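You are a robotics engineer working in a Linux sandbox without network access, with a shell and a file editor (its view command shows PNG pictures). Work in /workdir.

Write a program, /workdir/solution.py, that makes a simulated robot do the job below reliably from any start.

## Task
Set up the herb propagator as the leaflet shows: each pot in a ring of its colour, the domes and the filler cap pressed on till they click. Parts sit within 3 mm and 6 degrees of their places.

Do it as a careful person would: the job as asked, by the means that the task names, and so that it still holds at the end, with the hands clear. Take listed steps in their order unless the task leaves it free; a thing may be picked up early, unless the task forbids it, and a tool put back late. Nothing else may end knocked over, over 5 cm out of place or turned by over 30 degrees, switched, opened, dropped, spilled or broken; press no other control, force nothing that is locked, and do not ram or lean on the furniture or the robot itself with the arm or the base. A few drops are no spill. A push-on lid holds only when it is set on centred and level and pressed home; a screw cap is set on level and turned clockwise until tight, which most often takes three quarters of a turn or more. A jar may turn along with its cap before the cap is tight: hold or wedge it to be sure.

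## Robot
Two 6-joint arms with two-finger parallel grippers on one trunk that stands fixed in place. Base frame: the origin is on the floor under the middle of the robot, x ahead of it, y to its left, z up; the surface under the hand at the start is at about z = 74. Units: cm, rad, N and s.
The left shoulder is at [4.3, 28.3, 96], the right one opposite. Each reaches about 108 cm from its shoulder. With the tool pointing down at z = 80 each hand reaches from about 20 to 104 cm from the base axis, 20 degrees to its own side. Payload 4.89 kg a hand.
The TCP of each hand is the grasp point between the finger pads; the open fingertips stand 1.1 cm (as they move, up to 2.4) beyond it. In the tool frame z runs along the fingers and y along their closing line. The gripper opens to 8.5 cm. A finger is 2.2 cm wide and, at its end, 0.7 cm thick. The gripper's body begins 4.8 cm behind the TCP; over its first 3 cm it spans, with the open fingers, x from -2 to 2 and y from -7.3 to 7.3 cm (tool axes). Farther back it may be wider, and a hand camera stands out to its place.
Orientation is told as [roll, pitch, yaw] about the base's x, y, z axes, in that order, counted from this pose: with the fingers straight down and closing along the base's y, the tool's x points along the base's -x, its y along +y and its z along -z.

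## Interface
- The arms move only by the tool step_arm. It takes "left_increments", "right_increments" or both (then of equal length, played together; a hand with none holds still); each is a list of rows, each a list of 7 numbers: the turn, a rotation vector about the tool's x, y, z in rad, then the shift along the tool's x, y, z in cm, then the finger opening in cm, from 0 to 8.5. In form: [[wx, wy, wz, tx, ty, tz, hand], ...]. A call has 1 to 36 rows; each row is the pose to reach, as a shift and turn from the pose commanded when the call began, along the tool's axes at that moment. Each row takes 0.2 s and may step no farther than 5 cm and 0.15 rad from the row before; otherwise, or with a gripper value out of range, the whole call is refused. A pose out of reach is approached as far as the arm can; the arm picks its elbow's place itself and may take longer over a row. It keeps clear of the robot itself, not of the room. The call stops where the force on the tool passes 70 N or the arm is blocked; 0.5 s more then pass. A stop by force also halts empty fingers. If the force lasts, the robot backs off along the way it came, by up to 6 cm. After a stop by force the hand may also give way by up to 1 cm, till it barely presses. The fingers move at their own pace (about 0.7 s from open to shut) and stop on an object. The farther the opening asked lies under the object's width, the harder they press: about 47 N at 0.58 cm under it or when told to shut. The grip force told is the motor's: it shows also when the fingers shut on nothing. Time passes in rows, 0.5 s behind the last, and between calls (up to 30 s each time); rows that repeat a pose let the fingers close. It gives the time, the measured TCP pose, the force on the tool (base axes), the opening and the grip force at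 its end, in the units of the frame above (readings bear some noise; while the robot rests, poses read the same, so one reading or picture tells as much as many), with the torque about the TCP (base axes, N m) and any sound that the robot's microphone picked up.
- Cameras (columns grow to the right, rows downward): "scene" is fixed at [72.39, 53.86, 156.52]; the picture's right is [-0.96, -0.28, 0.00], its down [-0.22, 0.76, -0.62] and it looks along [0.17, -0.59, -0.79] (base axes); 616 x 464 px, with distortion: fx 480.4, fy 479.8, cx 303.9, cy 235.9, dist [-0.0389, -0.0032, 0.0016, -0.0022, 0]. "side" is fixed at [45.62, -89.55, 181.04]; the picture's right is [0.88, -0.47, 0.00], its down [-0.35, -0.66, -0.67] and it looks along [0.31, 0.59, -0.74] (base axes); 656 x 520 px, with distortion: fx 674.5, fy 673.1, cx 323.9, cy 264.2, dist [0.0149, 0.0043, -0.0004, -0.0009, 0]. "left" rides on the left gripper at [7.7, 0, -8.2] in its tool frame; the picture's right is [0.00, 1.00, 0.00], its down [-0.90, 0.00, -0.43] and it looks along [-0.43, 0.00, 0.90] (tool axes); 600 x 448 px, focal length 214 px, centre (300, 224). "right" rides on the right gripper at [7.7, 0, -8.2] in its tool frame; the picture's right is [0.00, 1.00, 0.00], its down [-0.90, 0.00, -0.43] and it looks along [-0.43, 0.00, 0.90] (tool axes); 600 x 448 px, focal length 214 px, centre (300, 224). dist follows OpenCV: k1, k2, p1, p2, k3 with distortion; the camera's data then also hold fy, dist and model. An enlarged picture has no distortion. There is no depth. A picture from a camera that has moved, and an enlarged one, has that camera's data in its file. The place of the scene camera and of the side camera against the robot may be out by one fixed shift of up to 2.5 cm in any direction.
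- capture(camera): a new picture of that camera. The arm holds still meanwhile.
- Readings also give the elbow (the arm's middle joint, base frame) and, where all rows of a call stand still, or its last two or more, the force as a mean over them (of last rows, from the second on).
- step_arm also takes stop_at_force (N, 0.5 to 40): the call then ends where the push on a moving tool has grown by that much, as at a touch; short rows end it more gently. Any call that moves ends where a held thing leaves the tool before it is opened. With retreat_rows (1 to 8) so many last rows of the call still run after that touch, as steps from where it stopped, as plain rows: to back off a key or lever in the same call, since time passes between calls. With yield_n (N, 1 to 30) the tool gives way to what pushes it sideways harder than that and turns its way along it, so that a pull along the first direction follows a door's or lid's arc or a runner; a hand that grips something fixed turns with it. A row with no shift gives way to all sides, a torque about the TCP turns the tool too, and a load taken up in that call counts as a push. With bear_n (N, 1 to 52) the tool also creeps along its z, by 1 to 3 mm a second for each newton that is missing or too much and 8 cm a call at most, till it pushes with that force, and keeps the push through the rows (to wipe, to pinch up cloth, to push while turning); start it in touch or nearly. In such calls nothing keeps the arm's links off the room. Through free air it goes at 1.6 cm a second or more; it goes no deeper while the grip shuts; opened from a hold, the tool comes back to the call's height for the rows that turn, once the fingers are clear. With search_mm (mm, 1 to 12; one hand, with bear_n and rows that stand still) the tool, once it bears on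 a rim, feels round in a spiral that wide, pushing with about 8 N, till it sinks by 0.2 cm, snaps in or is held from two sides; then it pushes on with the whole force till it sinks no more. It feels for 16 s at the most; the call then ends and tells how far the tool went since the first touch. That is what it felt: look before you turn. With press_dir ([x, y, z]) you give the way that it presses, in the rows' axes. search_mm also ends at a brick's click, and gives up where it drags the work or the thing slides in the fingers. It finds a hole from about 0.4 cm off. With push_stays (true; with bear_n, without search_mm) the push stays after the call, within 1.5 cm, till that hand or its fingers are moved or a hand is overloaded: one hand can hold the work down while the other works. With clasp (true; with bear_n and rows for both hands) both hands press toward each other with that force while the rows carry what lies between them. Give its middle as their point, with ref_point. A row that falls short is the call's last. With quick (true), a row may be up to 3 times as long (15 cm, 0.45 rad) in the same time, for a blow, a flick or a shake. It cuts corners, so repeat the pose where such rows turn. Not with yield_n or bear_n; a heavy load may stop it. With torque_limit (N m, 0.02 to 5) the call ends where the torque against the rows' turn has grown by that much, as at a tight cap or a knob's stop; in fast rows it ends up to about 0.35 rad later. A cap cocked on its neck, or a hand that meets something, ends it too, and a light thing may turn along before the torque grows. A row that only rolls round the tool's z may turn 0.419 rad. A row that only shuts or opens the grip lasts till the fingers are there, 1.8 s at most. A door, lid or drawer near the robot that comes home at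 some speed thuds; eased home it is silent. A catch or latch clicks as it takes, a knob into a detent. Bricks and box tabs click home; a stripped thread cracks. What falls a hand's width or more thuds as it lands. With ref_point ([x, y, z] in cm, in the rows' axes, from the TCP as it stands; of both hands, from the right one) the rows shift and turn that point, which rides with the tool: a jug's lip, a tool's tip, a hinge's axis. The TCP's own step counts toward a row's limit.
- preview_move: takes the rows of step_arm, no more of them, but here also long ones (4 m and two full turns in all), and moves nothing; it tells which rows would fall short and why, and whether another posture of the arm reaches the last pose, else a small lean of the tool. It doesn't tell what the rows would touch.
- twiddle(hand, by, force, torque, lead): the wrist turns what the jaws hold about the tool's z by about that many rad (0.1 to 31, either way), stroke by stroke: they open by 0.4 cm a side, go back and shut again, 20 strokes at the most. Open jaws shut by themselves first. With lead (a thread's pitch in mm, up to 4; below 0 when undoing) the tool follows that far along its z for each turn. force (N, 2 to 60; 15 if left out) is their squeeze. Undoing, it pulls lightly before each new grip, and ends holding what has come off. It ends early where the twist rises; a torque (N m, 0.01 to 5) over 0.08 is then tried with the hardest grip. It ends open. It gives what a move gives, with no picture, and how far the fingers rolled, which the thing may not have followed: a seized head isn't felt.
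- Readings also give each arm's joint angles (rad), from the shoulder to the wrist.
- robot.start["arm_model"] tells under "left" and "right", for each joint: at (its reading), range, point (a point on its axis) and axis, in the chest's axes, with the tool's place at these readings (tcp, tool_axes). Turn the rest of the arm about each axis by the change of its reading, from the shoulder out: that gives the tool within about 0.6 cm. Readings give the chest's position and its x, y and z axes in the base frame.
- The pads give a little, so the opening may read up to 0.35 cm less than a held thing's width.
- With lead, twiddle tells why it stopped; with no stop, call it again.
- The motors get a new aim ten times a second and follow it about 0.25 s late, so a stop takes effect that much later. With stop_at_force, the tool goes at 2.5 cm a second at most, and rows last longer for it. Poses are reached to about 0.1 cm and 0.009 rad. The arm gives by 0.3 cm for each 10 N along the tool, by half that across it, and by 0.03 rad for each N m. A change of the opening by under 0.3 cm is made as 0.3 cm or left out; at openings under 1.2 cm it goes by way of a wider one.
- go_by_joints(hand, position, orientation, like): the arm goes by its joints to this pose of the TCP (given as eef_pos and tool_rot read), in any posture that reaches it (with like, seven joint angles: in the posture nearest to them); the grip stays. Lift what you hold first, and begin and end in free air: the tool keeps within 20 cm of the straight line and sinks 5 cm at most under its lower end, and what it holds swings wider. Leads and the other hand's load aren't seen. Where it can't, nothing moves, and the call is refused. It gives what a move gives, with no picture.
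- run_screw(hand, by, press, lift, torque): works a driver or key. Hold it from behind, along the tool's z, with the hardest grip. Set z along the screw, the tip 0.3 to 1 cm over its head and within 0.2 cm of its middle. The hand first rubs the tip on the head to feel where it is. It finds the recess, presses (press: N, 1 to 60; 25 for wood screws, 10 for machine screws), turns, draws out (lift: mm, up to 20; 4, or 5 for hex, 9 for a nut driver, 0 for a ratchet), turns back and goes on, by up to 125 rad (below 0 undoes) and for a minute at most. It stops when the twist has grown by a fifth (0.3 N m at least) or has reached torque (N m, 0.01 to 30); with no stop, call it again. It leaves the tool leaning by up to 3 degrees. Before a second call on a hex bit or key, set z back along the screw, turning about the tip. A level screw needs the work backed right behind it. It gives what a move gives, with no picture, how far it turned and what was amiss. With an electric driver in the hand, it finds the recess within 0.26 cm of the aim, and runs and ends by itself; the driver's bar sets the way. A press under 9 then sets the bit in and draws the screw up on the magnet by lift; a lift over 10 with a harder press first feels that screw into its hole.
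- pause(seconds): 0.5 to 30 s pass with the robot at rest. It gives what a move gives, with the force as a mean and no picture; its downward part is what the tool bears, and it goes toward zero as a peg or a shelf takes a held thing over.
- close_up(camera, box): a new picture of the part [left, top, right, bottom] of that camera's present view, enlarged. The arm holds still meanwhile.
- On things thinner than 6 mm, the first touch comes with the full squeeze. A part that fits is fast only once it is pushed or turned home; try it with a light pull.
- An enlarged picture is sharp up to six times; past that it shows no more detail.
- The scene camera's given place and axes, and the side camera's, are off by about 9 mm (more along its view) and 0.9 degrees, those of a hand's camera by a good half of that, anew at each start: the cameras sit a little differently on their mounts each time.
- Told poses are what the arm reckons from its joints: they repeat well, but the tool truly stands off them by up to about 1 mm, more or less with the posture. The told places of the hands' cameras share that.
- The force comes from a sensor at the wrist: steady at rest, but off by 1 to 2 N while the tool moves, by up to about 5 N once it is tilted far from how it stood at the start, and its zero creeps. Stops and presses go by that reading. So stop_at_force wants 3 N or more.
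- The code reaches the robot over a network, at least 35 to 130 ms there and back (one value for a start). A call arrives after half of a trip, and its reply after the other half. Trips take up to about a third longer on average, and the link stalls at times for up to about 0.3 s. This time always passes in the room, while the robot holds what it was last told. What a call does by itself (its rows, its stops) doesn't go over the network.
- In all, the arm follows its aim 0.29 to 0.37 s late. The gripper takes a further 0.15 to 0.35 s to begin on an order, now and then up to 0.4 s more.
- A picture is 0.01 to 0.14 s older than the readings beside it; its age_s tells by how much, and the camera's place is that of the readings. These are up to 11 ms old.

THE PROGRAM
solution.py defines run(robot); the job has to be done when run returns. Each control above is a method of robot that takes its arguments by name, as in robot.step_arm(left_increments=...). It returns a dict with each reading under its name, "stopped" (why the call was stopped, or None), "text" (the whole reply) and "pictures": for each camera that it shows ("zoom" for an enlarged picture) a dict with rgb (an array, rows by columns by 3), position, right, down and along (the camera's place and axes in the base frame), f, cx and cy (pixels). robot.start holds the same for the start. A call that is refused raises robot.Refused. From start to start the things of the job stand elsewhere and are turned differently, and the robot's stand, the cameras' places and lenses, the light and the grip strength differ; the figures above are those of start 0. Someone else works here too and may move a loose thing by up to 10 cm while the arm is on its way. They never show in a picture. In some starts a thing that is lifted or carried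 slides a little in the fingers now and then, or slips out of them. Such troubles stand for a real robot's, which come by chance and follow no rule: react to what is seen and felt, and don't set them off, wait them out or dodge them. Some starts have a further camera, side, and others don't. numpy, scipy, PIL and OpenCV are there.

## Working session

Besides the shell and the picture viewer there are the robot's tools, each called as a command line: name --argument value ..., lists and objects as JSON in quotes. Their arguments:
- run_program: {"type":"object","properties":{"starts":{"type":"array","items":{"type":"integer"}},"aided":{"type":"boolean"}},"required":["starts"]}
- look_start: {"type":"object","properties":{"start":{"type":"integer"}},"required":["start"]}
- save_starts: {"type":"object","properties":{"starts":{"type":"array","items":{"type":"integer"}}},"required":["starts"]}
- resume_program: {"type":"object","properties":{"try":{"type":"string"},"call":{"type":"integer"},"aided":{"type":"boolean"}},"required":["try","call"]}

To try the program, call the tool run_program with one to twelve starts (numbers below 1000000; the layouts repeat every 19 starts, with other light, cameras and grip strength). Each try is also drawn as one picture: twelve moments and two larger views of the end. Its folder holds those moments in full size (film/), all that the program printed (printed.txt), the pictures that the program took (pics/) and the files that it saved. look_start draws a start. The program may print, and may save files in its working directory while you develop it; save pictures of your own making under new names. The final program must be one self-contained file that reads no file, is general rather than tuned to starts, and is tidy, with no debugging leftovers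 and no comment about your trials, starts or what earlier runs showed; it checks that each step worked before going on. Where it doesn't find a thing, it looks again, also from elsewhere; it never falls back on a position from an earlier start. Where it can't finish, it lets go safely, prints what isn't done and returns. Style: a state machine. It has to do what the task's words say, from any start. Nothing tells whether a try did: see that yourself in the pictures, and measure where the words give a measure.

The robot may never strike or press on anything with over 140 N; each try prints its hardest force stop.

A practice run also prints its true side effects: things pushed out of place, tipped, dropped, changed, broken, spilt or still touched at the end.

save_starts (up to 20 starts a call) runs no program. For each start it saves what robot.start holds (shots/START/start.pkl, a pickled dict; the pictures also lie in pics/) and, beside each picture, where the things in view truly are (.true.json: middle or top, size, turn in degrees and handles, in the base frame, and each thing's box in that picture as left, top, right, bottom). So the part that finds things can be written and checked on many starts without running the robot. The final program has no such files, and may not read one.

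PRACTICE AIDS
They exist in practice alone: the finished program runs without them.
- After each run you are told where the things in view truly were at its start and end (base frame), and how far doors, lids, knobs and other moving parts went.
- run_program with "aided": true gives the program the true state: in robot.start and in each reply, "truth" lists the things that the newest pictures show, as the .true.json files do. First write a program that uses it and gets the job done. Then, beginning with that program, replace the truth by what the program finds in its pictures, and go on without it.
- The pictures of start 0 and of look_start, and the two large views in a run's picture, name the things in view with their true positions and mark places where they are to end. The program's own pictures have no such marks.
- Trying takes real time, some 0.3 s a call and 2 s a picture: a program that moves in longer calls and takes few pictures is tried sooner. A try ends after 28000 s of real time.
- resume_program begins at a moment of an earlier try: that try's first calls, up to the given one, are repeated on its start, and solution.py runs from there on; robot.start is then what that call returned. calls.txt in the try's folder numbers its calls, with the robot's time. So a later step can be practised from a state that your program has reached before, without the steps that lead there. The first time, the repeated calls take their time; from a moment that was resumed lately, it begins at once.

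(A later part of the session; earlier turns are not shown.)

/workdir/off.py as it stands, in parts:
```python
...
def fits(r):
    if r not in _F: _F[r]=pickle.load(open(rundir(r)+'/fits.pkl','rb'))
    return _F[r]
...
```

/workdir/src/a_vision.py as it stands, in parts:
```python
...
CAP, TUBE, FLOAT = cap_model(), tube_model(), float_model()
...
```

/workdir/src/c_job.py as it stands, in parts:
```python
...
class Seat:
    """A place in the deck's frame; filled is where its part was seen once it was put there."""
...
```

run_program --starts '[64,65,66,67,68,69,70,71,72,4811,90210,777001]' --aided false

```text
start 64: the program ran to its end; ended at 592 s after 358 calls; force stops 0; side effects: none; picture: runs/030_start64/film.png
truly, at the start (base frame, cm): propagator trough middle [83.3, -3.3, 76.1], turned -88.0 degrees; gauge tube middle [82.8, 19.9, 78.2], turned -86.0 degrees; red-tipped float middle [75.8, 19.5, 79.3], turned -86.0 degrees; pot deck middle [87.4, 33.4, 75.8], turned 4.0 degrees; orange basil pot middle [108.4, -24.5, 76.7], turned 145.0 degrees; orange basil pot middle [92.5, -35.0, 77.1], turned 1.0 degrees; yellow parsley pot middle [98.1, -49.4, 76.7], turned 126.0 degrees; yellow parsley pot middle [98.9, -24.9, 77.1], turned -90.0 degrees; purple chive pot middle [106.9, -48.8, 76.7], turned -176.0 degrees; purple chive pot middle [91.3, -24.9, 77.1], turned -90.0 degrees; clear dome middle [83.7, -24.9, 76.8], turned -90.0 degrees; clear dome middle [83.7, -33.5, 76.8], turned -90.0 degrees; blue filler cap middle [89.7, 20.4, 75.6], turned -86.0 degrees; clear dome middle [83.7, -42.1, 76.8], turned -90.0 degrees; clear dome middle [76.1, -24.9, 76.8], turned -90.0 degrees; clear dome middle [76.1, -33.5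, 76.8], turned -90.0 degrees
truly, at the end (base frame, cm): propagator trough middle [83.4, -3.3, 76.1], turned -88.0 degrees; gauge tube middle [87.5, -15.1, 78.4], turned -109.0 degrees; red-tipped float middle [87.5, -15.1, 79.3], turned -109.0 degrees; pot deck middle [83.5, -3.4, 78.8], turned -88.0 degrees; orange basil pot middle [79.6, 6.9, 77.5], turned 168.0 degrees; orange basil pot middle [86.8, 7.1, 77.5], turned 29.0 degrees; yellow parsley pot middle [87.0, -0.4, 77.5], turned 153.0 degrees; yellow parsley pot middle [79.8, -0.7, 77.5], turned -73.0 degrees; purple chive pot middle [80.1, -8.3, 77.5], turned -148.0 degrees; purple chive pot middle [87.3, -8.0, 77.5], turned -63.0 degrees; clear dome middle [80.1, -8.3, 82.0], turned -82.0 degrees; clear dome middle [79.8, -0.7, 82.0], turned -62.0 degrees; blue filler cap middle [80.3, -15.3, 78.2], turned 141.0 degrees; clear dome middle [87.3, -8.0, 82.0], turned -22.0 degrees; clear dome middle [79.6, 6.9, 82.0], turned -67.0 degrees; clear dome middle [87.0, -0.4, 82.0], turned 113.0 degrees
The propagator is set up.
approach:16 grasp:16 carry:16 align:16 insert:16 check:15 press:7 check_others:7 search:1 inspect:1 drops 0 moves 0 sim 592 real 802 calls 358

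start 65: the program ran to its end; ended at 645 s after 385 calls; force stops 0; side effects: none; picture: runs/030_start65/film.png
truly, at the start (base frame, cm): propagator trough middle [85.0, -3.0, 76.1], turned -90.0 degrees; gauge tube middle [83.0, 19.3, 78.2], turned -90.0 degrees; red-tipped float middle [76.0, 19.3, 79.3], turned -90.0 degrees; pot deck middle [88.5, 32.5, 75.8], turned 0.0 degrees; orange basil pot middle [97.5, -29.3, 77.1], turned 133.0 degrees; orange basil pot middle [90.2, -35.5, 77.1], turned -91.0 degrees; yellow parsley pot middle [91.8, -42.2, 77.1], turned -99.0 degrees; yellow parsley pot middle [110.2, -30.8, 76.7], turned -82.0 degrees; purple chive pot middle [100.9, -46.9, 77.1], turned 89.0 degrees; purple chive pot middle [90.4, -26.9, 77.1], turned -91.0 degrees; clear dome middle [82.8, -26.7, 76.8], turned -91.0 degrees; clear dome middle [82.6, -35.3, 76.8], turned -91.0 degrees; blue filler cap middle [90.0, 19.3, 75.6], turned -90.0 degrees; clear dome middle [82.4, -43.9, 76.8], turned -91.0 degrees; clear dome middle [75.2, -26.5, 76.8], turned -91.0 degrees; clear dome middle [75.0, -35.1, 76.8], turned -91.0 degrees
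truly, at the end (base frame, cm): propagator trough middle [85.0, -3.0, 76.1], turned -90.0 degrees; gauge tube middle [88.6, -14.8, 78.4], turned -110.0 degrees; red-tipped float middle [88.6, -14.8, 79.3], turned -115.0 degrees; pot deck middle [85.1, -3.0, 78.8], turned -90.0 degrees; orange basil pot middle [81.6, 7.4, 77.5], turned 158.0 degrees; orange basil pot middle [88.7, 7.4, 77.5], turned -118.0 degrees; yellow parsley pot middle [88.7, -0.3, 77.5], turned -69.0 degrees; yellow parsley pot middle [81.6, -0.2, 77.5], turned -59.0 degrees; purple chive pot middle [81.5, -7.8, 77.5], turned 113.0 degrees; purple chive pot middle [88.8, -7.8, 77.5], turned -59.0 degrees; clear dome middle [81.5, -7.8, 82.0], turned -173.0 degrees; clear dome middle [81.6, -0.2, 82.0], turned -104.0 degrees; blue filler cap middle [81.5, -14.8, 78.2], turned 148.0 degrees; clear dome middle [88.8, -7.8, 82.0], turned -68.0 degrees; clear dome middle [81.6, 7.4, 82.0], turned -66.0 degrees; clear dome middle [88.7, -0.3, 82.0], turned -46.0 degrees
The propagator is set up.
approach:18 grasp:17 carry:17 align:16 insert:16 check:15 press:7 check_others:7 search:1 lost:1 hunt:1 examine:1 inspect:1 drops 0 moves 0 sim 645 real 860 calls 385

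start 66: the program ran to its end; ended at 591 s after 360 calls; force stops 0; side effects: none; picture: runs/030_start66/film.png
truly, at the start (base frame, cm): propagator trough middle [85.0, -3.0, 76.1], turned -90.0 degrees; gauge tube middle [83.0, 19.3, 78.2], turned -90.0 degrees; red-tipped float middle [76.0, 19.3, 79.3], turned -90.0 degrees; pot deck middle [88.5, 32.5, 75.8], turned 0.0 degrees; orange basil pot middle [112.1, -26.0, 76.7], turned 16.0 degrees; orange basil pot middle [93.7, -32.9, 77.1], turned -121.0 degrees; yellow parsley pot middle [84.5, -51.1, 76.7], turned -146.0 degrees; yellow parsley pot middle [97.8, -24.2, 77.1], turned -90.0 degrees; purple chive pot middle [102.4, -49.4, 76.7], turned 104.0 degrees; purple chive pot middle [90.2, -24.2, 77.1], turned -90.0 degrees; clear dome middle [82.6, -24.2, 76.8], turned -90.0 degrees; clear dome middle [82.6, -32.8, 76.8], turned -90.0 degrees; blue filler cap middle [90.0, 19.3, 75.6], turned -90.0 degrees; clear dome middle [82.6, -41.4, 76.8], turned -90.0 degrees; clear dome middle [75.0, -24.2, 76.8], turned -90.0 degrees; clear dome middle [75.0, -32.8, 76.8], turned -90.0 degrees
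truly, at the end (base frame, cm): propagator trough middle [85.1, -3.0, 76.1], turned -90.0 degrees; gauge tube middle [88.8, -14.8, 78.4], turned -118.0 degrees; red-tipped float middle [88.8, -14.8, 79.3], turned -115.0 degrees; pot deck middle [85.2, -3.0, 78.8], turned -90.0 degrees; orange basil pot middle [81.5, 7.3, 77.5], turned -43.0 degrees; orange basil pot middle [88.8, 7.4, 77.5], turned -156.0 degrees; yellow parsley pot middle [88.8, -0.2, 77.5], turned -116.0 degrees; yellow parsley pot middle [81.6, -0.2, 77.5], turned 10.0 degrees; purple chive pot middle [81.6, -7.8, 77.5], turned 114.0 degrees; purple chive pot middle [88.8, -7.8, 77.5], turned -55.0 degrees; clear dome middle [81.6, -7.8, 82.0], turned -81.0 degrees; clear dome middle [81.6, -0.2, 82.0], turned -106.0 degrees; blue filler cap middle [81.6, -14.8, 78.2], turned 146.0 degrees; clear dome middle [88.8, -7.8, 82.0], turned -105.0 degrees; clear dome middle [81.5, 7.3, 82.0], turned -70.0 degrees; clear dome middle [88.8, -0.2, 82.0], turned -46.0 degrees
The propagator is set up.
approach:16 grasp:16 carry:16 align:16 insert:16 check:15 press:7 check_others:7 search:1 inspect:1 drops 0 moves 0 sim 591 real 792 calls 360

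start 67: the program ran to its end; ended at 650 s after 377 calls; force stops 0; side effects: none; picture: runs/030_start67/film.png
truly, at the start (base frame, cm): propagator trough middle [85.0, -8.0, 76.1], turned -90.0 degrees; gauge tube middle [83.0, 14.3, 78.2], turned -90.0 degrees; red-tipped float middle [76.0, 14.3, 79.3], turned -90.0 degrees; pot deck middle [88.5, 27.5, 75.8], turned 0.0 degrees; orange basil pot middle [98.3, -39.2, 77.1], turned -89.0 degrees; orange basil pot middle [101.8, -50.3, 77.1], turned -159.0 degrees; yellow parsley pot middle [91.7, -32.1, 77.1], turned -83.0 degrees; yellow parsley pot middle [98.1, -30.6, 77.1], turned -89.0 degrees; purple chive pot middle [89.3, -54.6, 76.7], turned 10.0 degrees; purple chive pot middle [109.8, -32.6, 76.7], turned -166.0 degrees; clear dome middle [82.9, -30.9, 76.8], turned -89.0 degrees; clear dome middle [83.1, -39.5, 76.8], turned -89.0 degrees; blue filler cap middle [90.0, 14.3, 75.6], turned -90.0 degrees; clear dome middle [83.2, -48.0, 76.8], turned -89.0 degrees; clear dome middle [75.3, -31.0, 76.8], turned -89.0 degrees; clear dome middle [75.5, -39.6, 76.8], turned -89.0 degrees
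truly, at the end (base frame, cm): propagator trough middle [85.1, -8.0, 76.1], turned -90.0 degrees; gauge tube middle [88.8, -19.8, 78.4], turned -110.0 degrees; red-tipped float middle [88.8, -19.8, 79.3], turned -115.0 degrees; pot deck middle [85.1, -7.9, 78.8], turned -90.0 degrees; orange basil pot middle [88.9, 2.5, 77.5], turned -101.0 degrees; orange basil pot middle [81.7, 2.4, 77.5], turned -124.0 degrees; yellow parsley pot middle [88.8, -5.2, 77.5], turned -63.0 degrees; yellow parsley pot middle [81.6, -5.1, 77.5], turned 36.0 degrees; purple chive pot middle [88.8, -12.7, 77.5], turned 40.0 degrees; purple chive pot middle [81.6, -12.7, 77.5], turned -156.0 degrees; clear dome middle [81.6, -12.7, 82.0], turned -88.0 degrees; clear dome middle [81.7, 2.4, 82.0], turned -72.0 degrees; blue filler cap middle [81.5, -19.7, 78.2], turned 151.0 degrees; clear dome middle [81.6, -5.1, 82.0], turned -54.0 degrees; clear dome middle [88.8, -12.7, 82.0], turned -62.0 degrees; clear dome middle [88.9, 2.5, 82.0], turned -58.0 degrees
The propagator is set up.
approach:18 grasp:17 carry:16 align:16 insert:16 give_up_grip:1 examine:1 check:15 press:7 check_others:7 search:1 inspect:1 drops 0 moves 0 sim 650 real 865 calls 377

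start 68: the program ran to its end; ended at 653 s after 381 calls; force stops 0; side effects: none; picture: runs/030_start68/film.png
truly, at the start (base frame, cm): propagator trough middle [82.7, -8.4, 76.1], turned -89.0 degrees; gauge tube middle [83.0, 14.3, 78.2], turned -90.0 degrees; red-tipped float middle [76.0, 14.3, 79.3], turned -90.0 degrees; pot deck middle [88.5, 27.5, 75.8], turned 0.0 degrees; orange basil pot middle [112.1, -49.0, 76.7], turned -151.0 degrees; orange basil pot middle [96.4, -41.5, 77.1], turned 156.0 degrees; yellow parsley pot middle [111.4, -35.6, 76.7], turned 65.0 degrees; yellow parsley pot middle [98.9, -29.9, 77.1], turned -90.0 degrees; purple chive pot middle [95.7, -53.8, 76.7], turned -3.0 degrees; purple chive pot middle [85.1, -54.7, 76.7], turned 178.0 degrees; clear dome middle [83.7, -29.9, 76.8], turned -90.0 degrees; clear dome middle [83.7, -38.5, 76.8], turned -90.0 degrees; blue filler cap middle [90.0, 14.3, 75.6], turned -90.0 degrees; clear dome middle [83.7, -47.1, 76.8], turned -90.0 degrees; clear dome middle [76.1, -29.9, 76.8], turned -90.0 degrees; clear dome middle [76.1, -38.5, 76.8], turned -90.0 degrees
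truly, at the end (base frame, cm): propagator trough middle [82.7, -8.4, 76.1], turned -89.0 degrees; gauge tube middle [86.6, -20.1, 78.4], turned -115.0 degrees; red-tipped float middle [86.5, -20.2, 79.3], turned -113.0 degrees; pot deck middle [82.8, -8.4, 78.8], turned -89.0 degrees; orange basil pot middle [79.1, 2.0, 77.5], turned -156.0 degrees; orange basil pot middle [86.3, 2.1, 77.5], turned -178.0 degrees; yellow parsley pot middle [79.2, -5.6, 77.5], turned 35.0 degrees; yellow parsley pot middle [86.4, -5.6, 77.5], turned -75.0 degrees; purple chive pot middle [79.2, -13.2, 77.5], turned 47.0 degrees; purple chive pot middle [86.4, -13.1, 77.5], turned -116.0 degrees; clear dome middle [79.2, -13.2, 82.0], turned -163.0 degrees; clear dome middle [79.1, 2.0, 82.0], turned -69.0 degrees; blue filler cap middle [79.4, -20.2, 78.2], turned -84.0 degrees; clear dome middle [79.2, -5.6, 82.0], turned 38.0 degrees; clear dome middle [86.4, -13.1, 82.0], turned -27.0 degrees; clear dome middle [86.3, 2.1, 82.0], turned -73.0 degrees
The propagator is set up.
approach:17 grasp:16 carry:16 align:16 insert:16 check:15 press:7 check_others:7 search:2 inspect:1 drops 0 moves 0 sim 653 real 850 calls 381

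start 69: the program ran to its end; ended at 636 s after 372 calls; force stops 0; side effects: none; picture: runs/030_start69/film.png
truly, at the start (base frame, cm): propagator trough middle [85.0, 7.0, 76.1], turned -90.0 degrees; gauge tube middle [82.7, 31.0, 78.2], turned -90.0 degrees; red-tipped float middle [75.7, 31.1, 79.3], turned -90.0 degrees; pot deck middle [88.2, 44.2, 75.8], turned 0.0 degrees; orange basil pot middle [99.7, -26.2, 77.1], turned 126.0 degrees; orange basil pot middle [107.3, -35.9, 76.7], turned -56.0 degrees; yellow parsley pot middle [91.1, -38.3, 76.7], turned 31.0 degrees; yellow parsley pot middle [109.9, -20.0, 76.7], turned 116.0 degrees; purple chive pot middle [110.0, -28.3, 76.7], turned 97.0 degrees; purple chive pot middle [90.6, -14.4, 77.1], turned -91.0 degrees; clear dome middle [83.0, -14.3, 76.8], turned -91.0 degrees; clear dome middle [82.8, -22.9, 76.8], turned -91.0 degrees; blue filler cap middle [89.7, 31.0, 75.6], turned -90.0 degrees; clear dome middle [82.6, -31.5, 76.8], turned -91.0 degrees; clear dome middle [75.4, -14.1, 76.8], turned -91.0 degrees; clear dome middle [75.2, -22.7, 76.8], turned -91.0 degrees
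truly, at the end (base frame, cm): propagator trough middle [85.0, 7.0, 76.1], turned -90.0 degrees; gauge tube middle [88.8, -4.8, 78.4], turned -114.0 degrees; red-tipped float middle [88.9, -4.8, 79.3], turned -115.0 degrees; pot deck middle [85.1, 7.0, 78.8], turned -90.0 degrees; orange basil pot middle [88.7, 17.4, 77.5], turned 121.0 degrees; orange basil pot middle [81.5, 17.3, 77.5], turned -21.0 degrees; yellow parsley pot middle [88.8, 9.8, 77.5], turned 55.0 degrees; yellow parsley pot middle [81.6, 9.8, 77.5], turned 97.0 degrees; purple chive pot middle [81.6, 2.2, 77.5], turned 117.0 degrees; purple chive pot middle [88.8, 2.2, 77.5], turned -56.0 degrees; clear dome middle [81.6, 2.2, 82.0], turned -77.0 degrees; clear dome middle [81.6, 9.8, 82.0], turned -70.0 degrees; blue filler cap middle [81.5, -4.8, 78.2], turned 65.0 degrees; clear dome middle [88.8, 2.2, 82.0], turned -46.0 degrees; clear dome middle [81.5, 17.3, 82.0], turned -72.0 degrees; clear dome middle [88.8, 9.8, 82.0], turned -64.0 degrees
The propagator is set up.
approach:16 grasp:16 carry:16 align:16 insert:16 check:15 press:7 check_others:7 search:1 inspect:1 drops 0 moves 0 sim 636 real 867 calls 372

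start 70: the program ran to its end; ended at 662 s after 384 calls; force stops 0; side effects: none; picture: runs/030_start70/film.png
truly, at the start (base frame, cm): propagator trough middle [83.6, -4.0, 76.1], turned -89.0 degrees; gauge tube middle [83.0, 19.3, 78.2], turned -90.0 degrees; red-tipped float middle [76.0, 19.3, 79.3], turned -90.0 degrees; pot deck middle [88.5, 32.5, 75.8], turned 0.0 degrees; orange basil pot middle [108.9, -38.6, 76.7], turned -8.0 degrees; orange basil pot middle [90.4, -34.4, 77.1], turned -88.0 degrees; yellow parsley pot middle [90.6, -41.4, 77.1], turned 161.0 degrees; yellow parsley pot middle [99.6, -28.5, 77.1], turned 57.0 degrees; purple chive pot middle [99.0, -39.1, 77.1], turned -25.0 degrees; purple chive pot middle [90.2, -25.8, 77.1], turned -88.0 degrees; clear dome middle [82.6, -26.1, 76.8], turned -88.0 degrees; clear dome middle [82.8, -34.7, 76.8], turned -88.0 degrees; blue filler cap middle [90.0, 19.3, 75.6], turned -90.0 degrees; clear dome middle [83.1, -43.3, 76.8], turned -88.0 degrees; clear dome middle [75.0, -26.3, 76.8], turned -88.0 degrees; clear dome middle [75.2, -34.9, 76.8], turned -88.0 degrees
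truly, at the end (base frame, cm): propagator trough middle [83.6, -4.1, 76.1], turned -89.0 degrees; gauge tube middle [87.4, -16.0, 78.4], turned -115.0 degrees; red-tipped float middle [87.4, -16.1, 79.3], turned -114.0 degrees; pot deck middle [83.7, -4.2, 78.8], turned -89.0 degrees; orange basil pot middle [80.1, 6.2, 77.5], turned 22.0 degrees; orange basil pot middle [87.2, 6.3, 77.5], turned -53.0 degrees; yellow parsley pot middle [87.3, -1.3, 77.5], turned 152.0 degrees; yellow parsley pot middle [80.1, -1.3, 77.5], turned 53.0 degrees; purple chive pot middle [80.2, -9.0, 77.5], turned 1.0 degrees; purple chive pot middle [87.4, -8.9, 77.5], turned -178.0 degrees; clear dome middle [80.2, -9.0, 82.0], turned 161.0 degrees; clear dome middle [80.1, -1.3, 82.0], turned -11.0 degrees; blue filler cap middle [80.2, -16.0, 78.2], turned 150.0 degrees; clear dome middle [87.4, -8.9, 82.0], turned -36.0 degrees; clear dome middle [80.1, 6.2, 82.0], turned -67.0 degrees; clear dome middle [87.3, -1.3, 82.0], turned -64.0 degrees
The propagator is set up.
approach:17 grasp:16 carry:16 align:16 insert:16 check:15 press:7 check_others:7 search:2 give_up_grip:1 inspect:1 drops 0 moves 0 sim 662 real 885 calls 384

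start 71: the program ran to its end; ended at 596 s after 361 calls; force stops 0; side effects: none; picture: runs/030_start71/film.png
truly, at the start (base frame, cm): propagator trough middle [85.0, 2.0, 76.1], turned -90.0 degrees; gauge tube middle [82.5, 25.4, 78.2], turned -90.0 degrees; red-tipped float middle [75.5, 25.4, 79.3], turned -90.0 degrees; pot deck middle [87.9, 38.6, 75.8], turned 0.0 degrees; orange basil pot middle [99.3, -24.9, 77.1], turned -79.0 degrees; orange basil pot middle [91.0, -28.4, 77.1], turned -90.0 degrees; yellow parsley pot middle [91.9, -44.6, 76.7], turned -120.0 degrees; yellow parsley pot middle [107.7, -21.0, 76.7], turned -40.0 degrees; purple chive pot middle [107.6, -41.8, 76.7], turned 126.0 degrees; purple chive pot middle [91.0, -19.8, 77.1], turned -90.0 degrees; clear dome middle [83.4, -19.9, 76.8], turned -90.0 degrees; clear dome middle [83.5, -28.5, 76.8], turned -90.0 degrees; blue filler cap middle [89.5, 25.5, 75.6], turned -90.0 degrees; clear dome middle [83.5, -37.1, 76.8], turned -90.0 degrees; clear dome middle [75.8, -19.9, 76.8], turned -90.0 degrees; clear dome middle [75.9, -28.5, 76.8], turned -90.0 degrees
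truly, at the end (base frame, cm): propagator trough middle [85.0, 1.9, 76.1], turned -90.0 degrees; gauge tube middle [88.7, -9.9, 78.4], turned -115.0 degrees; red-tipped float middle [88.7, -9.9, 79.3], turned -120.0 degrees; pot deck middle [85.1, 1.9, 78.8], turned -90.0 degrees; orange basil pot middle [81.5, 12.3, 77.5], turned -54.0 degrees; orange basil pot middle [88.6, 12.3, 77.5], turned -59.0 degrees; yellow parsley pot middle [88.6, 4.7, 77.5], turned -100.0 degrees; yellow parsley pot middle [81.5, 4.7, 77.5], turned -35.0 degrees; purple chive pot middle [81.6, -2.9, 77.5], turned 151.0 degrees; purple chive pot middle [88.8, -2.9, 77.5], turned -75.0 degrees; clear dome middle [81.6, -2.9, 82.0], turned -39.0 degrees; clear dome middle [81.5, 4.7, 82.0], turned 120.0 degrees; blue filler cap middle [81.5, -9.9, 78.2], turned 145.0 degrees; clear dome middle [88.8, -2.9, 82.0], turned 105.0 degrees; clear dome middle [81.5, 12.3, 82.0], turned -68.0 degrees; clear dome middle [88.6, 4.7, 82.0], turned -33.0 degrees
The propagator is set up.
approach:16 grasp:16 carry:16 align:16 insert:16 check:15 press:7 check_others:7 search:1 inspect:1 drops 0 moves 0 sim 596 real 802 calls 361

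start 72: the program ran to its end; ended at 607 s after 376 calls; force stops 0; side effects: none; picture: runs/030_start72/film.png
truly, at the start (base frame, cm): propagator trough middle [85.0, 2.0, 76.1], turned -90.0 degrees; gauge tube middle [83.0, 24.3, 78.2], turned -90.0 degrees; red-tipped float middle [76.0, 24.3, 79.3], turned -90.0 degrees; pot deck middle [88.5, 37.5, 75.8], turned 0.0 degrees; orange basil pot middle [95.3, -27.6, 77.1], turned 145.0 degrees; orange basil pot middle [110.2, -27.5, 76.7], turned -62.0 degrees; yellow parsley pot middle [91.3, -37.1, 77.1], turned -90.0 degrees; yellow parsley pot middle [98.9, -19.9, 77.1], turned -90.0 degrees; purple chive pot middle [112.0, -42.0, 76.7], turned 103.0 degrees; purple chive pot middle [91.3, -19.9, 77.1], turned -90.0 degrees; clear dome middle [83.7, -19.9, 76.8], turned -90.0 degrees; clear dome middle [83.7, -28.5, 76.8], turned -90.0 degrees; blue filler cap middle [90.0, 24.3, 75.6], turned -90.0 degrees; clear dome middle [83.7, -37.1, 76.8], turned -90.0 degrees; clear dome middle [76.1, -19.9, 76.8], turned -90.0 degrees; clear dome middle [76.1, -28.5, 76.8], turned -90.0 degrees
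truly, at the end (base frame, cm): propagator trough middle [85.0, 2.1, 76.1], turned -90.0 degrees; gauge tube middle [88.6, -9.6, 78.4], turned -116.0 degrees; red-tipped float middle [88.6, -9.5, 79.3], turned -110.0 degrees; pot deck middle [85.0, 2.2, 78.8], turned -90.0 degrees; orange basil pot middle [88.5, 12.6, 77.5], turned -140.0 degrees; orange basil pot middle [81.4, 12.7, 77.5], turned -42.0 degrees; yellow parsley pot middle [88.6, 5.0, 77.5], turned -69.0 degrees; yellow parsley pot middle [81.4, 5.1, 77.5], turned -141.0 degrees; purple chive pot middle [81.4, -2.6, 77.5], turned 127.0 degrees; purple chive pot middle [88.5, -2.6, 77.5], turned -36.0 degrees; clear dome middle [81.4, -2.6, 82.0], turned -76.0 degrees; clear dome middle [81.4, 5.1, 82.0], turned -100.0 degrees; blue filler cap middle [81.3, -9.6, 78.2], turned 154.0 degrees; clear dome middle [88.5, -2.6, 82.0], turned -45.0 degrees; clear dome middle [81.4, 12.7, 82.0], turned -68.0 degrees; clear dome middle [88.6, 5.0, 82.0], turned -40.0 degrees
The propagator is set up.
approach:17 grasp:16 carry:16 align:16 insert:16 check:15 press:7 check_others:7 search:1 inspect:1 drops 0 moves 0 sim 606 real 810 calls 376

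start 4811: the program ran to its end; ended at 611 s after 371 calls; force stops 0; side effects: none; picture: runs/030_start4811/film.png
truly, at the start (base frame, cm): propagator trough middle [84.8, -13.1, 76.1], turned -87.0 degrees; gauge tube middle [83.0, 9.3, 78.2], turned -90.0 degrees; red-tipped float middle [76.0, 9.3, 79.3], turned -90.0 degrees; pot deck middle [88.5, 22.5, 75.8], turned 0.0 degrees; orange basil pot middle [100.2, -38.7, 77.1], turned 169.0 degrees; orange basil pot middle [110.9, -48.0, 76.7], turned 57.0 degrees; yellow parsley pot middle [91.3, -52.1, 77.1], turned -90.0 degrees; yellow parsley pot middle [111.0, -39.2, 76.7], turned -174.0 degrees; purple chive pot middle [84.9, -59.5, 76.7], turned -104.0 degrees; purple chive pot middle [90.9, -44.5, 77.1], turned -140.0 degrees; clear dome middle [83.7, -34.9, 76.8], turned -90.0 degrees; clear dome middle [83.7, -43.5, 76.8], turned -90.0 degrees; blue filler cap middle [90.0, 9.3, 75.6], turned -90.0 degrees; clear dome middle [83.7, -52.1, 76.8], turned -90.0 degrees; clear dome middle [76.1, -34.9, 76.8], turned -90.0 degrees; clear dome middle [76.1, -43.5, 76.8], turned -90.0 degrees
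truly, at the end (base frame, cm): propagator trough middle [84.9, -13.0, 76.1], turned -87.0 degrees; gauge tube middle [89.2, -24.5, 78.4], turned -112.0 degrees; red-tipped float middle [89.1, -24.6, 79.3], turned -117.0 degrees; pot deck middle [84.9, -12.9, 78.8], turned -87.0 degrees; orange basil pot middle [88.0, -2.4, 77.5], turned -163.0 degrees; orange basil pot middle [80.8, -2.7, 77.5], turned 85.0 degrees; yellow parsley pot middle [88.5, -10.0, 77.5], turned -147.0 degrees; yellow parsley pot middle [81.2, -10.3, 77.5], turned 174.0 degrees; purple chive pot middle [88.8, -17.6, 77.5], turned -168.0 degrees; purple chive pot middle [81.6, -17.9, 77.5], turned 118.0 degrees; clear dome middle [81.2, -10.3, 82.0], turned -13.0 degrees; clear dome middle [80.8, -2.7, 82.0], turned -73.0 degrees; blue filler cap middle [82.0, -24.9, 78.2], turned 163.0 degrees; clear dome middle [81.6, -17.9, 82.0], turned -152.0 degrees; clear dome middle [88.5, -10.0, 82.0], turned -147.0 degrees; clear dome middle [88.0, -2.4, 82.0], turned -60.0 degrees
The propagator is set up.
approach:18 grasp:17 carry:16 align:16 insert:16 check:15 press:7 check_others:7 search:1 give_up_grip:1 examine:1 inspect:1 drops 0 moves 0 sim 611 real 832 calls 371

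start 90210: the program ran to its end; ended at 614 s after 358 calls; force stops 0; side effects: none; picture: runs/030_start90210/film.png
truly, at the start (base frame, cm): propagator trough middle [83.2, 7.1, 76.1], turned -87.0 degrees; gauge tube middle [83.0, 29.3, 78.2], turned -90.0 degrees; red-tipped float middle [76.0, 29.3, 79.3], turned -90.0 degrees; pot deck middle [88.5, 42.5, 75.8], turned 0.0 degrees; orange basil pot middle [96.2, -25.7, 77.1], turned -135.0 degrees; orange basil pot middle [108.1, -18.8, 76.7], turned -96.0 degrees; yellow parsley pot middle [111.3, -38.0, 76.7], turned -43.0 degrees; yellow parsley pot middle [110.3, -26.9, 76.7], turned -156.0 degrees; purple chive pot middle [93.7, -33.5, 77.1], turned -38.0 degrees; purple chive pot middle [90.4, -15.9, 77.1], turned -91.0 degrees; clear dome middle [82.8, -15.7, 76.8], turned -91.0 degrees; clear dome middle [82.6, -24.3, 76.8], turned -91.0 degrees; blue filler cap middle [90.0, 29.3, 75.6], turned -90.0 degrees; clear dome middle [82.5, -32.9, 76.8], turned -91.0 degrees; clear dome middle [75.2, -15.6, 76.8], turned -91.0 degrees; clear dome middle [75.0, -24.2, 76.8], turned -91.0 degrees
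truly, at the end (base frame, cm): propagator trough middle [83.3, 7.2, 76.1], turned -87.0 degrees; gauge tube middle [87.7, -4.2, 78.4], turned -112.0 degrees; red-tipped float middle [87.7, -4.2, 79.3], turned -111.0 degrees; pot deck middle [83.4, 7.3, 78.8], turned -87.0 degrees; orange basil pot middle [86.4, 17.9, 77.5], turned -36.0 degrees; orange basil pot middle [114.7, -20.3, 76.7], turned -97.0 degrees; yellow parsley pot middle [79.7, 9.9, 77.5], turned -71.0 degrees; yellow parsley pot middle [86.9, 10.3, 77.5], turned -102.0 degrees; purple chive pot middle [87.2, 2.7, 77.5], turned 16.0 degrees; purple chive pot middle [80.1, 2.3, 77.5], turned -63.0 degrees; clear dome middle [82.8, -15.7, 76.8], turned -91.0 degrees; clear dome middle [80.1, 2.3, 82.0], turned -69.0 degrees; blue filler cap middle [80.4, -4.7, 78.2], turned 133.0 degrees; clear dome middle [79.7, 9.9, 82.0], turned 90.0 degrees; clear dome middle [87.2, 2.7, 82.0], turned -33.0 degrees; clear dome middle [86.9, 10.3, 82.0], turned -68.0 degrees
Not done: orange pot in the front orange ring; dome on the pot in the front orange ring
approach:16 grasp:14 carry:14 align:14 insert:14 check:13 press:6 check_others:6 search:1 give_up_grip:1 make_room:4 nudge:4 examine:4 inspect:1 drops 0 moves 0 sim 614 real 851 calls 358

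start 777001: the program ran to its end; ended at 649 s after 371 calls; force stops 0; side effects: none; picture: runs/030_start777001/film.png
truly, at the start (base frame, cm): propagator trough middle [85.0, 2.0, 76.1], turned -90.0 degrees; gauge tube middle [83.0, 24.3, 78.2], turned -90.0 degrees; red-tipped float middle [76.0, 24.3, 79.3], turned -90.0 degrees; pot deck middle [88.5, 37.5, 75.8], turned 0.0 degrees; orange basil pot middle [95.3, -27.6, 77.1], turned 145.0 degrees; orange basil pot middle [110.2, -27.5, 76.7], turned -62.0 degrees; yellow parsley pot middle [91.3, -37.1, 77.1], turned -90.0 degrees; yellow parsley pot middle [98.9, -19.9, 77.1], turned -90.0 degrees; purple chive pot middle [112.0, -42.0, 76.7], turned 103.0 degrees; purple chive pot middle [91.3, -19.9, 77.1], turned -90.0 degrees; clear dome middle [83.7, -19.9, 76.8], turned -90.0 degrees; clear dome middle [83.7, -28.5, 76.8], turned -90.0 degrees; blue filler cap middle [90.0, 24.3, 75.6], turned -90.0 degrees; clear dome middle [83.7, -37.1, 76.8], turned -90.0 degrees; clear dome middle [76.1, -19.9, 76.8], turned -90.0 degrees; clear dome middle [76.1, -28.5, 76.8], turned -90.0 degrees
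truly, at the end (base frame, cm): propagator trough middle [85.0, 2.1, 76.1], turned -90.0 degrees; gauge tube middle [88.7, -9.6, 78.4], turned -110.0 degrees; red-tipped float middle [88.7, -9.6, 79.3], turned -110.0 degrees; pot deck middle [85.1, 2.2, 78.8], turned -90.0 degrees; orange basil pot middle [88.8, 12.6, 77.5], turned 146.0 degrees; orange basil pot middle [81.6, 12.6, 77.5], turned -41.0 degrees; yellow parsley pot middle [88.7, 5.0, 77.5], turned -70.0 degrees; yellow parsley pot middle [81.5, 5.0, 77.5], turned -140.0 degrees; purple chive pot middle [81.5, -2.5, 77.5], turned 128.0 degrees; purple chive pot middle [88.8, -2.5, 77.5], turned -31.0 degrees; clear dome middle [81.5, -2.5, 82.0], turned -74.0 degrees; clear dome middle [81.5, 5.0, 82.0], turned -100.0 degrees; blue filler cap middle [81.5, -9.6, 78.2], turned 142.0 degrees; clear dome middle [88.8, -2.5, 82.0], turned -43.0 degrees; clear dome middle [81.6, 12.6, 82.0], turned -71.0 degrees; clear dome middle [88.7, 5.0, 82.0], turned -41.0 degrees
The propagator is set up.
approach:16 grasp:16 carry:16 align:16 insert:16 check:15 press:7 check_others:7 search:1 inspect:1 drops 0 moves 0 sim 649 real 873 calls 371
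```

```bash
cd /workdir; cat lg.sh; grep -n "^== \(give_up\|approach\|examine\|search\|hunt\|nudge\)" runs/030_start90210/log.txt | cut -c1-130 | sed -n 1,16p; L=$(grep -n "^== give_up" runs/030_start90210/log.txt | cut -d: -f1); sed -n "$((L-14)),$((L+26))p" runs/030_start90210/log.txt | cut -c1-210 | grep -v "s0\.[0-4]"
```

```text
#!/bin/bash
# lg.sh 9_0 [fromcall tocall] : compact log; without calls, the state sequence
d=$(printf "runs/%03d_start%s" ${1%_*} ${1#*_})
if [ -z "$2" ]; then grep "^==\|FORCED\|FAKE" $d/log.txt | awk '{s=$2; if(s=="approach"){gsub(/[(),\047]/,"");printf "\n%s %s/%s: ",$4,$9,$(NF-2)} else if(s!="choose"&&s!="pick"&&s!="release") printf "%s ",substr(s,1,4)}' | awk '{k=$0; sub(/^[0-9]+ /,"",k); if(k==p){n++} else {if(n)print "   (x"n" more)"; n=0; print; p=k}}' | grep -v "gras carr alig inse chec \(pres chec \)\?$" | cut -c1-150; echo; exit; fi
awk -v a=$2 -v b=$3 '/^==/{on=($4>=a&&$4<=b)} on' $d/log.txt | grep -v "^== choose\|^== pick" | sed -E 's/ +/ /g; s/\[ /[/g; s/ \]/]/g; s/ real [0-9]+//; s/ax\(deg\)/ax/; s/stopped in row/stop/; s/ \((left|right) hand\)//; s/; the commanded.*//; s/-0\.( |\])/0\1/g' | cut -c1-${4:-190}
33:== approach call 19 t 33 real 40 ('deck', 'in the trough', 0)
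80:== approach call 50 t 83 real 107 ('filler cap', 'in FILL', 0)
116:== search call 74 t 126 real 163 None
138:== approach call 86 t 157 real 200 ('purple pot', 'in the back purple ring', 0)
167:== approach call 103 t 187 real 243 ('purple pot', 'in the front purple ring', 0)
196:== approach call 120 t 209 real 281 ('orange pot', 'in the back orange ring', 0)
223:== approach call 138 t 239 real 322 ('orange pot', 'in the front orange ring', 0)
231:== approach call 141 t 246 real 328 ('orange pot', 'in the front orange ring', 0)
235:== give_up_grip call 144 t 248 real 332 ('orange pot', 'in the front orange ring', 0)
238:== approach call 144 t 248 real 332 ('yellow pot', 'in the back yellow ring', 0)
263:== approach call 160 t 269 real 363 ('yellow pot', 'in the front yellow ring', 0)
291:== nudge call 178 t 302 real 406 None
293:== examine call 178 t 302 real 407 None
310:== nudge call 184 t 316 real 429 None
312:== examine call 184 t 316 real 429 None
329:== nudge call 190 t 332 real 450 None
== choose call 138 t 239 real 321 ('orange pot', 'in the back orange ring', 1)
== pick call 138 t 239 real 321 None
== approach call 138 t 239 real 322 ('orange pot', 'in the front orange ring', 0)
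      grip right cost 2.27 pick [ 0.    0.6  -2.79] put [-0.   0.6 -2.3] [107.96 -18.8   74.3 ] lean 0 
   #139 244s r 11rows [107.02 -19.13  85.84] [ 0.    0.6  -2.79] F [2.3, 0.5, 0.6] gap 6.12 0.2 
   #140 246s r 2rows [106.77 -19.23  85.26] [ 0.    0.6  -2.79] F [1.8, -0.2, 0.9] gap 6.12 0.1 
      fit77 orange pot p54 s0.91 [114.7  -20.23  74.3 ] d [ 0.2   0.02 -0.  ] ax(deg) [-0. -0.] [ 0 28  0 20 28]/[ 0 28  0 20 28]  
      loose: gauge tube [83.  29.1 74.3]; float [76.  29.1 74.3]; dome [ 82.7 -15.7  74.3]; dome [ 75.1 -15.6  74.3]; dome [ 75.  -24.1  74.3]; dome [ 82.6 -24.4  74.3]; dome [ 82.5 -32.9  74.3]; dome [ 74.9 -3
== choose call 141 t 246 real 328 ('orange pot', 'in the front orange ring', 0)
== pick call 141 t 246 real 328 None
== approach call 141 t 246 real 328 ('orange pot', 'in the front orange ring', 0)
      grip right cost 2.27 pick [ 0.    0.6  -2.79] put [-0.   0.6 -2.3] [107.96 -18.8   74.3 ] lean 0 
   #142 248s r 2rows [106.81 -19.2   85.33] [-0.01  0.6  -2.8 ] F [2.0, 0.2, 0.6] gap 6.12 0.0 
== give_up_grip call 144 t 248 real 332 ('orange pot', 'in the front orange ring', 0)
== choose call 144 t 248 real 332 ('orange pot', 'in the front orange ring', 0)
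== pick call 144 t 248 real 332 None
== approach call 144 t 248 real 332 ('yellow pot', 'in the back yellow ring', 0)
      grip right cost 2.65 pick [-0.    0.7  -2.88] put [ 0.    0.7  -1.95] [110.16 -26.86  74.3 ] lean 0 
   #145 250s r 3rows [108.86 -27.23  85.23] [ 0.    0.7  -2.88] F [2.1, 0.8, 1.2] gap 6.12 0.1 
      fit79 yellow pot p57 s0.78 [110.3  -26.94  74.29] d [ 0.05  0.06 -0.  ] ax(deg) [ 0. -0.] [ 0 26  0  0 48]/[ 0 48  0  0 48]  
      fit80 yellow pot p58 s0.92 [110.31 -26.89  74.22] d [ 0.02  0.04 -0.07] ax(deg) [ 0. -0.] [ 0 48  0  0 48]/[ 0 48  0  0 48]  
== grasp call 147 t 250 real 335 ('yellow pot', 'in the back yellow ring', 0)
   #148 254s r 16rows [108.93 -27.24  79.59] [-0.    0.7  -2.88] F [2.2, 0.2, 1.3] gap 6.12 0.0 
      fit81 yellow pot p59 s0.92 [110.27 -26.92  74.2 ] d [-0.04 -0.02 -0.02] ax(deg) [ 0. -0.] [ 0 48  0  0 48]/[ 0 48  0  0 48]  
   #150 255s r 1rows [108.92 -27.23  79.6 ] [-0.    0.7  -2.88] F [1.9, 0.2, 1.7] gap 4.72 20.1 
== carry call 150 t 255 real 340 ('yellow pot', 'in the back yellow ring', 1)
   #151 257s r 5rows [108.93 -27.21  88.98] [-0.    0.7  -2.88] F [2.0, 0.4, 0.5] gap 4.72 19.8 
   #152 260s r 12rows [86.22  8.93 89.06] [-0.01  0.71 -1.95] F [3.1, -0.4, 0.0] gap 4.72 20.7 
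   #153 262s r 5rows [86.39  8.83 85.36] [-0.    0.7  -1.96] F [3.1, 0.0, 0.2] gap 4.72 20.1 
== align call 153 t 262 real 350 ('yellow pot', 'in the back yellow ring', 1)
      fit82 deck p60 s0.96 [83.42  7.24 77.84] d [-0.01  0.02  0.04] ax(deg) [-0.1 -0. ] yaw -86.55  
      fit83 yellow pot p61 s0.91 [86.96 10.13 79.93] d [ 0.01 -0.06  0.01] ax(deg) [0.1 0.1] [ 0 38  0  0 48]/[ 0 39  0  0 48]  
== insert call 155 t 262 real 352 ('yellow pot', 'in the back yellow ring', 1)
   #156 266s r 16rows [86.33  8.97 80.38] [ 0.01  0.71 -1.94] F [3.7, -0.1, 0.6] gap 4.72 20.4 ['stopped in row 16 (right hand): touch; the commanded pose now lies on ']
   #157 267s r 1rows [86.33  8.98 80.38] [ 0.01  0.71 -1.94] F [3.4, 0.0, 0.5] gap 6.12 0.0 
   #158 269s r 4rows [86.38  9.   85.98] [ 0.01  0.71 -1.94] F [3.1, -0.3, 0.2] gap 6.12 0.0 
== check call 158 t 269 real 361 ('yellow pot', 'in the back yellow ring', 1)
      fit84 deck p62 s0.97 [83.46  7.26 77.88] d [0.04 0.02 0.08] ax(deg) [-0.1  0. ] yaw -86.56  
      fit85 yellow pot p63 s0.62 [86.95 10.31 74.97] d [0.06 0.04 0.09] ax(deg) [-0.2 -0.1] [ 0  0  0  0 48]/[ 0 48  0  0 48]  
== choose call 160 t 269 real 362 ('yellow pot', 'in the back yellow ring', 1)
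```

```bash
cd /workdir; for s in 67 70 4811; do echo "--- $s"; L=$(grep -n "^== give_up" runs/030_start$s/log.txt | cut -d: -f1); sed -n "$((L-13)),$((L+24))p" runs/030_start$s/log.txt | grep -v "^   #\|^== choose\|^== pick" | cut -c1-170 | awk '/^== examine/{x=1;n=0;print;next} /^==/{x=0} x&&/fit/{if(n++>0)next} {print}' | head -22; done
```

```text
--- 67
== approach call 50 t 87 real 109 ('filler cap', 'in FILL', 0)
      grip left cost 3.04 pick [-0.   0.4  1.4] put [0.   0.4  1.65] [90.01 14.24 74.34] lean 0 
      fit32 filler cap p21 s0.77 [89.95 14.37 74.34] d [-0.05  0.12 -0.  ] ax(deg) [-0. -0.] [60  0  0  0]/[72  0  0  0]  
      fit33 gauge tube p21 s0.69 [82.93 14.39 74.34] d [-0.07  0.14 -0.  ] ax(deg) [-0. -0.] [25 22 10]/[35 27 15]  
      fit34 filler cap p22 s0.92 [90.   14.36 74.35] d [ 0.06 -0.02  0.01] ax(deg) [ 0. -0.] [72  0  0  0]/[72  0  0  0]  
== grasp call 55 t 103 real 124 ('filler cap', 'in FILL', 0)
      fit35 filler cap p23 s0.00 [90.   14.36 74.35] d [0. 0. 0.] ax(deg) [ 0. -0.] [0 0 0 0]/[72  0  0  0]  
== give_up_grip call 58 t 109 real 131 ('filler cap', 'in FILL', 0)
== examine call 58 t 109 real 131 ('filler cap', 'in FILL', 0)
      clues [('filler cap', [90.0, 14.4, 75.5])]
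      fit36 filler cap p26 s0.94 [95.12 11.69 74.52] d [ 0.11 -0.04 -0.04] ax(deg) [-0.   0.6] [200   0   0   0]/[206   0   0   0]  
== approach call 65 t 123 real 154 ('filler cap', 'in FILL', 0)
      grip left cost 2.96 pick [ 0.    0.4  -2.62] put [0.   0.4  1.65] [95.12 11.7  74.5 ] lean 0 
      fit45 filler cap p28 s0.92 [95.12 11.73 74.34] d [-0.    0.03 -0.16] ax(deg) [0. 0.] [72  0  0  0]/[72  0  0  0]  
== grasp call 69 t 135 real 165 ('filler cap', 'in FILL', 0)
--- 70
      fit183 dome p127 s0.35 [87.19  6.25 79.56] d [-0.   -0.11  0.  ] ax(deg) [0.  0.2] [ 0 22  0]/[ 0 22  0]  
      fit184 dome p127 s0.86 [80.09  6.23 79.54] d [ 0.07 -0.09 -0.  ] ax(deg) [0.2 0.2] [48  9  0]/[48 24  0]  
      fit185 dome p127 s0.89 [87.28 -1.29 79.62] d [-0.04 -0.04  0.02] ax(deg) [-0.1  0.1] [48  0  0]/[48  0  0]  
      fit186 dome p127 s0.89 [80.17 -1.29 79.68] d [0.14 0.02 0.07] ax(deg) [-0.1  0.3] [48  0  0]/[48  0  0]  
      fit187 dome p127 s0.89 [87.32 -8.86 79.59] d [-0.06  0.    0.01] ax(deg) [0.  0.5] [48  6  0]/[48  6  0]  
      fit188 dome p127 s0.25 [80.17 -8.92 79.59] d [ 0.04 -0.03  0.  ] ax(deg) [0.2 0.4] [ 0 13  0]/[ 0 13  0]  
== approach call 339 t 588 real 788 ('gauge tube', 'in LEVEL', 0)
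      grip right cost 0.56 pick [ 0.    0.2  -2.53] put [ 0.    0.2  -2.26] [ 81.79 -36.95  74.28] lean 0 
      fit189 gauge tube p129 s0.00 [ 81.79 -36.95  74.28] d [0. 0. 0.] ax(deg) [-0.  0.] [0 0 0]/[34 25 12]  
== give_up_grip call 343 t 595 real 795 ('gauge tube', 'in LEVEL', 0)
== approach call 343 t 595 real 797 ('gauge tube', 'in LEVEL', 0)
      grip right cost 0.86 pick [ 0.    0.5  -1.92] put [ 0.    0.5  -2.35] [82.89 19.28 74.28] lean 0 
      fit190 float p130 s0.83 [75.96 19.44 74.28] d [-0.04 -0.06  0.  ] ax(deg) [-0.  0.] [27 21]/[27 25]  
      fit191 gauge tube p131 s0.89 [82.88 19.39 74.08] d [-0.01  0.11 -0.21] ax(deg) [-0.  0.] [33 17  0]/[33 17  0]  
== grasp call 348 t 604 real 804 ('gauge tube', 'in LEVEL', 0)
      fit192 gauge tube p132 s0.90 [82.9  19.42 74.14] d [0.02 0.03 0.06] ax(deg) [-0.  0.] [30 23  0]/[30 23  0]  
== carry call 351 t 609 real 809 ('gauge tube', 'in LEVEL', 1)
== align call 354 t 619 real 823 ('gauge tube', 'in LEVEL', 1)
      fit193 deck p133 s0.93 [83.69 -4.05 77.65] d [-0.    0.06 -0.14] ax(deg) [0.1 0.1] yaw -89.56  
      fit194 gauge tube p134 s0.81 [ 87.33 -16.02  79.75] d [-0.02 -0.02  0.02] ax(deg) [0.1 0.6] [13 17  0]/[13 18  0]  
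== insert call 356 t 619 real 825 ('gauge tube', 'in LEVEL', 1)
--- 4811
      loose: float [76.1  9.3 74.3]; gauge tube [82.8  9.2 74.3]; orange pot [100.5 -39.   74.3]; yellow pot [110.9 -39.2  74.3]; dome [ 83.8 -35.1  74.3]; purple pot [ 9
== approach call 75 t 131 real 170 ('purple pot', 'in the back purple ring', 0)
      grip right cost 1.28 pick [0.   0.2  1.48] put [0.   0.2  2.68] [ 84.95 -59.38  74.27] lean 0 
      fit49 purple pot p30 s0.84 [ 84.83 -59.56  74.27] d [0.08 0.19 0.  ] ax(deg) [-0. -0.] [ 0 22  0 18 30]/[ 0 33  0 18 30]  
      fit50 dome p30 s0.83 [ 83.6  -51.96  74.27] d [0.1  0.04 0.  ] ax(deg) [-0.  0.] [48  1  0]/[48 27  0]  
      fit51 purple pot p31 s0.91 [ 84.84 -59.56  74.27] d [ 0.01 -0.   -0.  ] ax(deg) [-0. -0.] [ 0 33  0 18 30]/[ 0 33  0 18 30]  
== grasp call 78 t 140 real 180 ('purple pot', 'in the back purple ring', 0)
      fit52 purple pot p32 s0.00 [ 84.84 -59.56  74.27] d [0. 0. 0.] ax(deg) [-0. -0.] [0 0 0 0 0]/[ 0 23  8 18 30]  
== give_up_grip call 81 t 146 real 185 ('purple pot', 'in the back purple ring', 0)
== examine call 81 t 146 real 185 ('purple pot', 'in the back purple ring', 0)
      clues [('purple pot', [84.8, -59.6, 77.6])]
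      fit53 purple pot p35 s0.93 [ 81.1  -63.54  74.15] d [ 0.07  0.1  -0.01] ax(deg) [0.5 0.3] [ 3 78  0 64 69]/[10 78  0 64 69]  
== approach call 87 t 158 real 208 ('purple pot', 'in the back purple ring', 0)
      grip right cost 1.28 pick [ 0.    0.2  -2.53] put [0.   0.2  2.68] [ 81.14 -63.52  74.16] lean 0 
      fit62 dome p36 s0.84 [ 83.59 -43.38  74.27] d [0.09 0.12 0.  ] ax(deg) [0.  0.1] [47 13  0]/[48 28  0]  
      fit63 dome p36 s0.78 [ 75.93 -52.08  74.27] d [-0.07  0.17  0.  ] ax(deg) [0. 0.] [45  2  0]/[48 27  0]  
      loose: float [76.1  9.3 74.3]; gauge tube [82.8  9.2 74.3]; orange pot [100.5 -39.   74.3]; yellow pot [110.9 -39.2  74.3]; dome [ 83.8 -35.1  74.3]; purple pot [ 9
```

```bash
cd /workdir
cat > /tmp/q.py <<'EOF'
exec(open('/workdir/off.py').read())
for r in ['28_48','28_50','28_51','28_53','28_52']:
    try: F=fits(r)
    except Exception as e: print(r,e); continue
    seen={}
    for f in F:
        for t in f['truth'] or []:
            if 'pot' in t['name'] and 'deck' not in t['name']:
                c=np.array(t['centre']); R=np.hypot(c[0]-6,c[1]+42)
                if R>100 and (t['tilt']>5 or R>107.5) and abs(c[1]+42)<45: seen[(t['name'],round(c[0]/2),round(c[1]/2))]=(c.round(1).tolist(),t['tilt'],round(R,1))
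    print(r,[(k[0][:6],)+v for k,v in seen.items()])
EOF
python /tmp/q.py; cat h8.py | head -60
```

```text
28_48 [('purple', [112.3, -9.7, 76.2], 75, np.float64(111.1))]
28_50 [('yellow', [110.4, -1.5, 76.2], 75, np.float64(112.0))]
28_51 [('orange', [118.7, -15.8, 76.2], 75, np.float64(115.7))]
28_53 []
28_52 []
# h8.py SEED N: a pot lies anywhere between its place and the trough; play pick / make_room / nudge offline
exec(open('g8.py').read().split("if __name__")[0])
rng=np.random.default_rng(int(sys.argv[1])); kind=sys.argv[3] if len(sys.argv)>3 else 'pot'
for it in range(int(sys.argv[2])):
    n=int(rng.integers(19)); j=world(n); j.arms[1].camera.calibrated=True; t=time.time()
    m=DOME if kind=='dome' else POTS[rng.choice(list(POTS))]
    for step in j.steps:
        if any(s.model is m for s in step): break
        for s in step: s.filled=s.target; s.clicked=True; j.loose.remove(next(p for p in j.loose if p.model is s.model))
    c=[p for p in j.loose if p.model is m]; p=c[rng.integers(len(c))]; j.loose.remove(p); lean=rng.choice((119,145,145,180) if m is DOME else (75,75,75,90,180)); hd=rng.uniform(0,6.28)
    ax=turn(hd*UP)@turn([0,np.radians(lean),0]); S=np.vstack([s.surface(.5) for s in m.solids[:3]])
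    for _ in range(400):
        at=p.pose.at+(j.base.at-p.pose.at)*rng.uniform()**2*.7+rng.normal(size=3)*5
        q=Pose(at-ax@[0,0,m.height/2],ax); q=q.shifted((74.4-q.point(S)[:,2].min())*UP)
        if min(s.distance(q.point(S)).min() for s in j.obstacles())>0 and abs(j.base.local(m.middle(q))[:2]/[15,8]).max()>1: break
    seats=j.present_step; keep=next(s for s in seats if s.model is m)
    for s in seats:
        if s is not keep: s.filled=s.target; s.clicked=True; j.loose.remove(next(x for x in j.loose if x.model is s.model))
    part=Part(m,q); j.loose.append(part); o=f'{n:2d} {lean:3d} h{np.degrees(hd):3.0f} {part.middle[:2].round(0)}'
    for _ in range(12):
        s=j.pick().__name__
        if s=='make_room': s=j.make_room().__name__
        if s=='approach' and j.seat is keep: o+=' OK%s %.1f'%('h'*bool(j.grip.next_grip),j.grip.cost); break
        if s=='approach': j.part.pose=j.base@j.seat.pose; o+=' aside'
        elif s=='nudge':
            pu=plan_nudge(min(j.arms,key=lambda a:flat_distance(a.base,part.middle)),m,j.part_site(part,part))
            if not pu: o+=' NO NUDGE'; break
            part.pose=part.pose.shifted(pu[1]*5/6); o+=' nudge'
        else: o+=' '+s; break
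    else: o+=' LOOP'
    print(o,'%.0fs'%(time.time()-t),flush=True)
```

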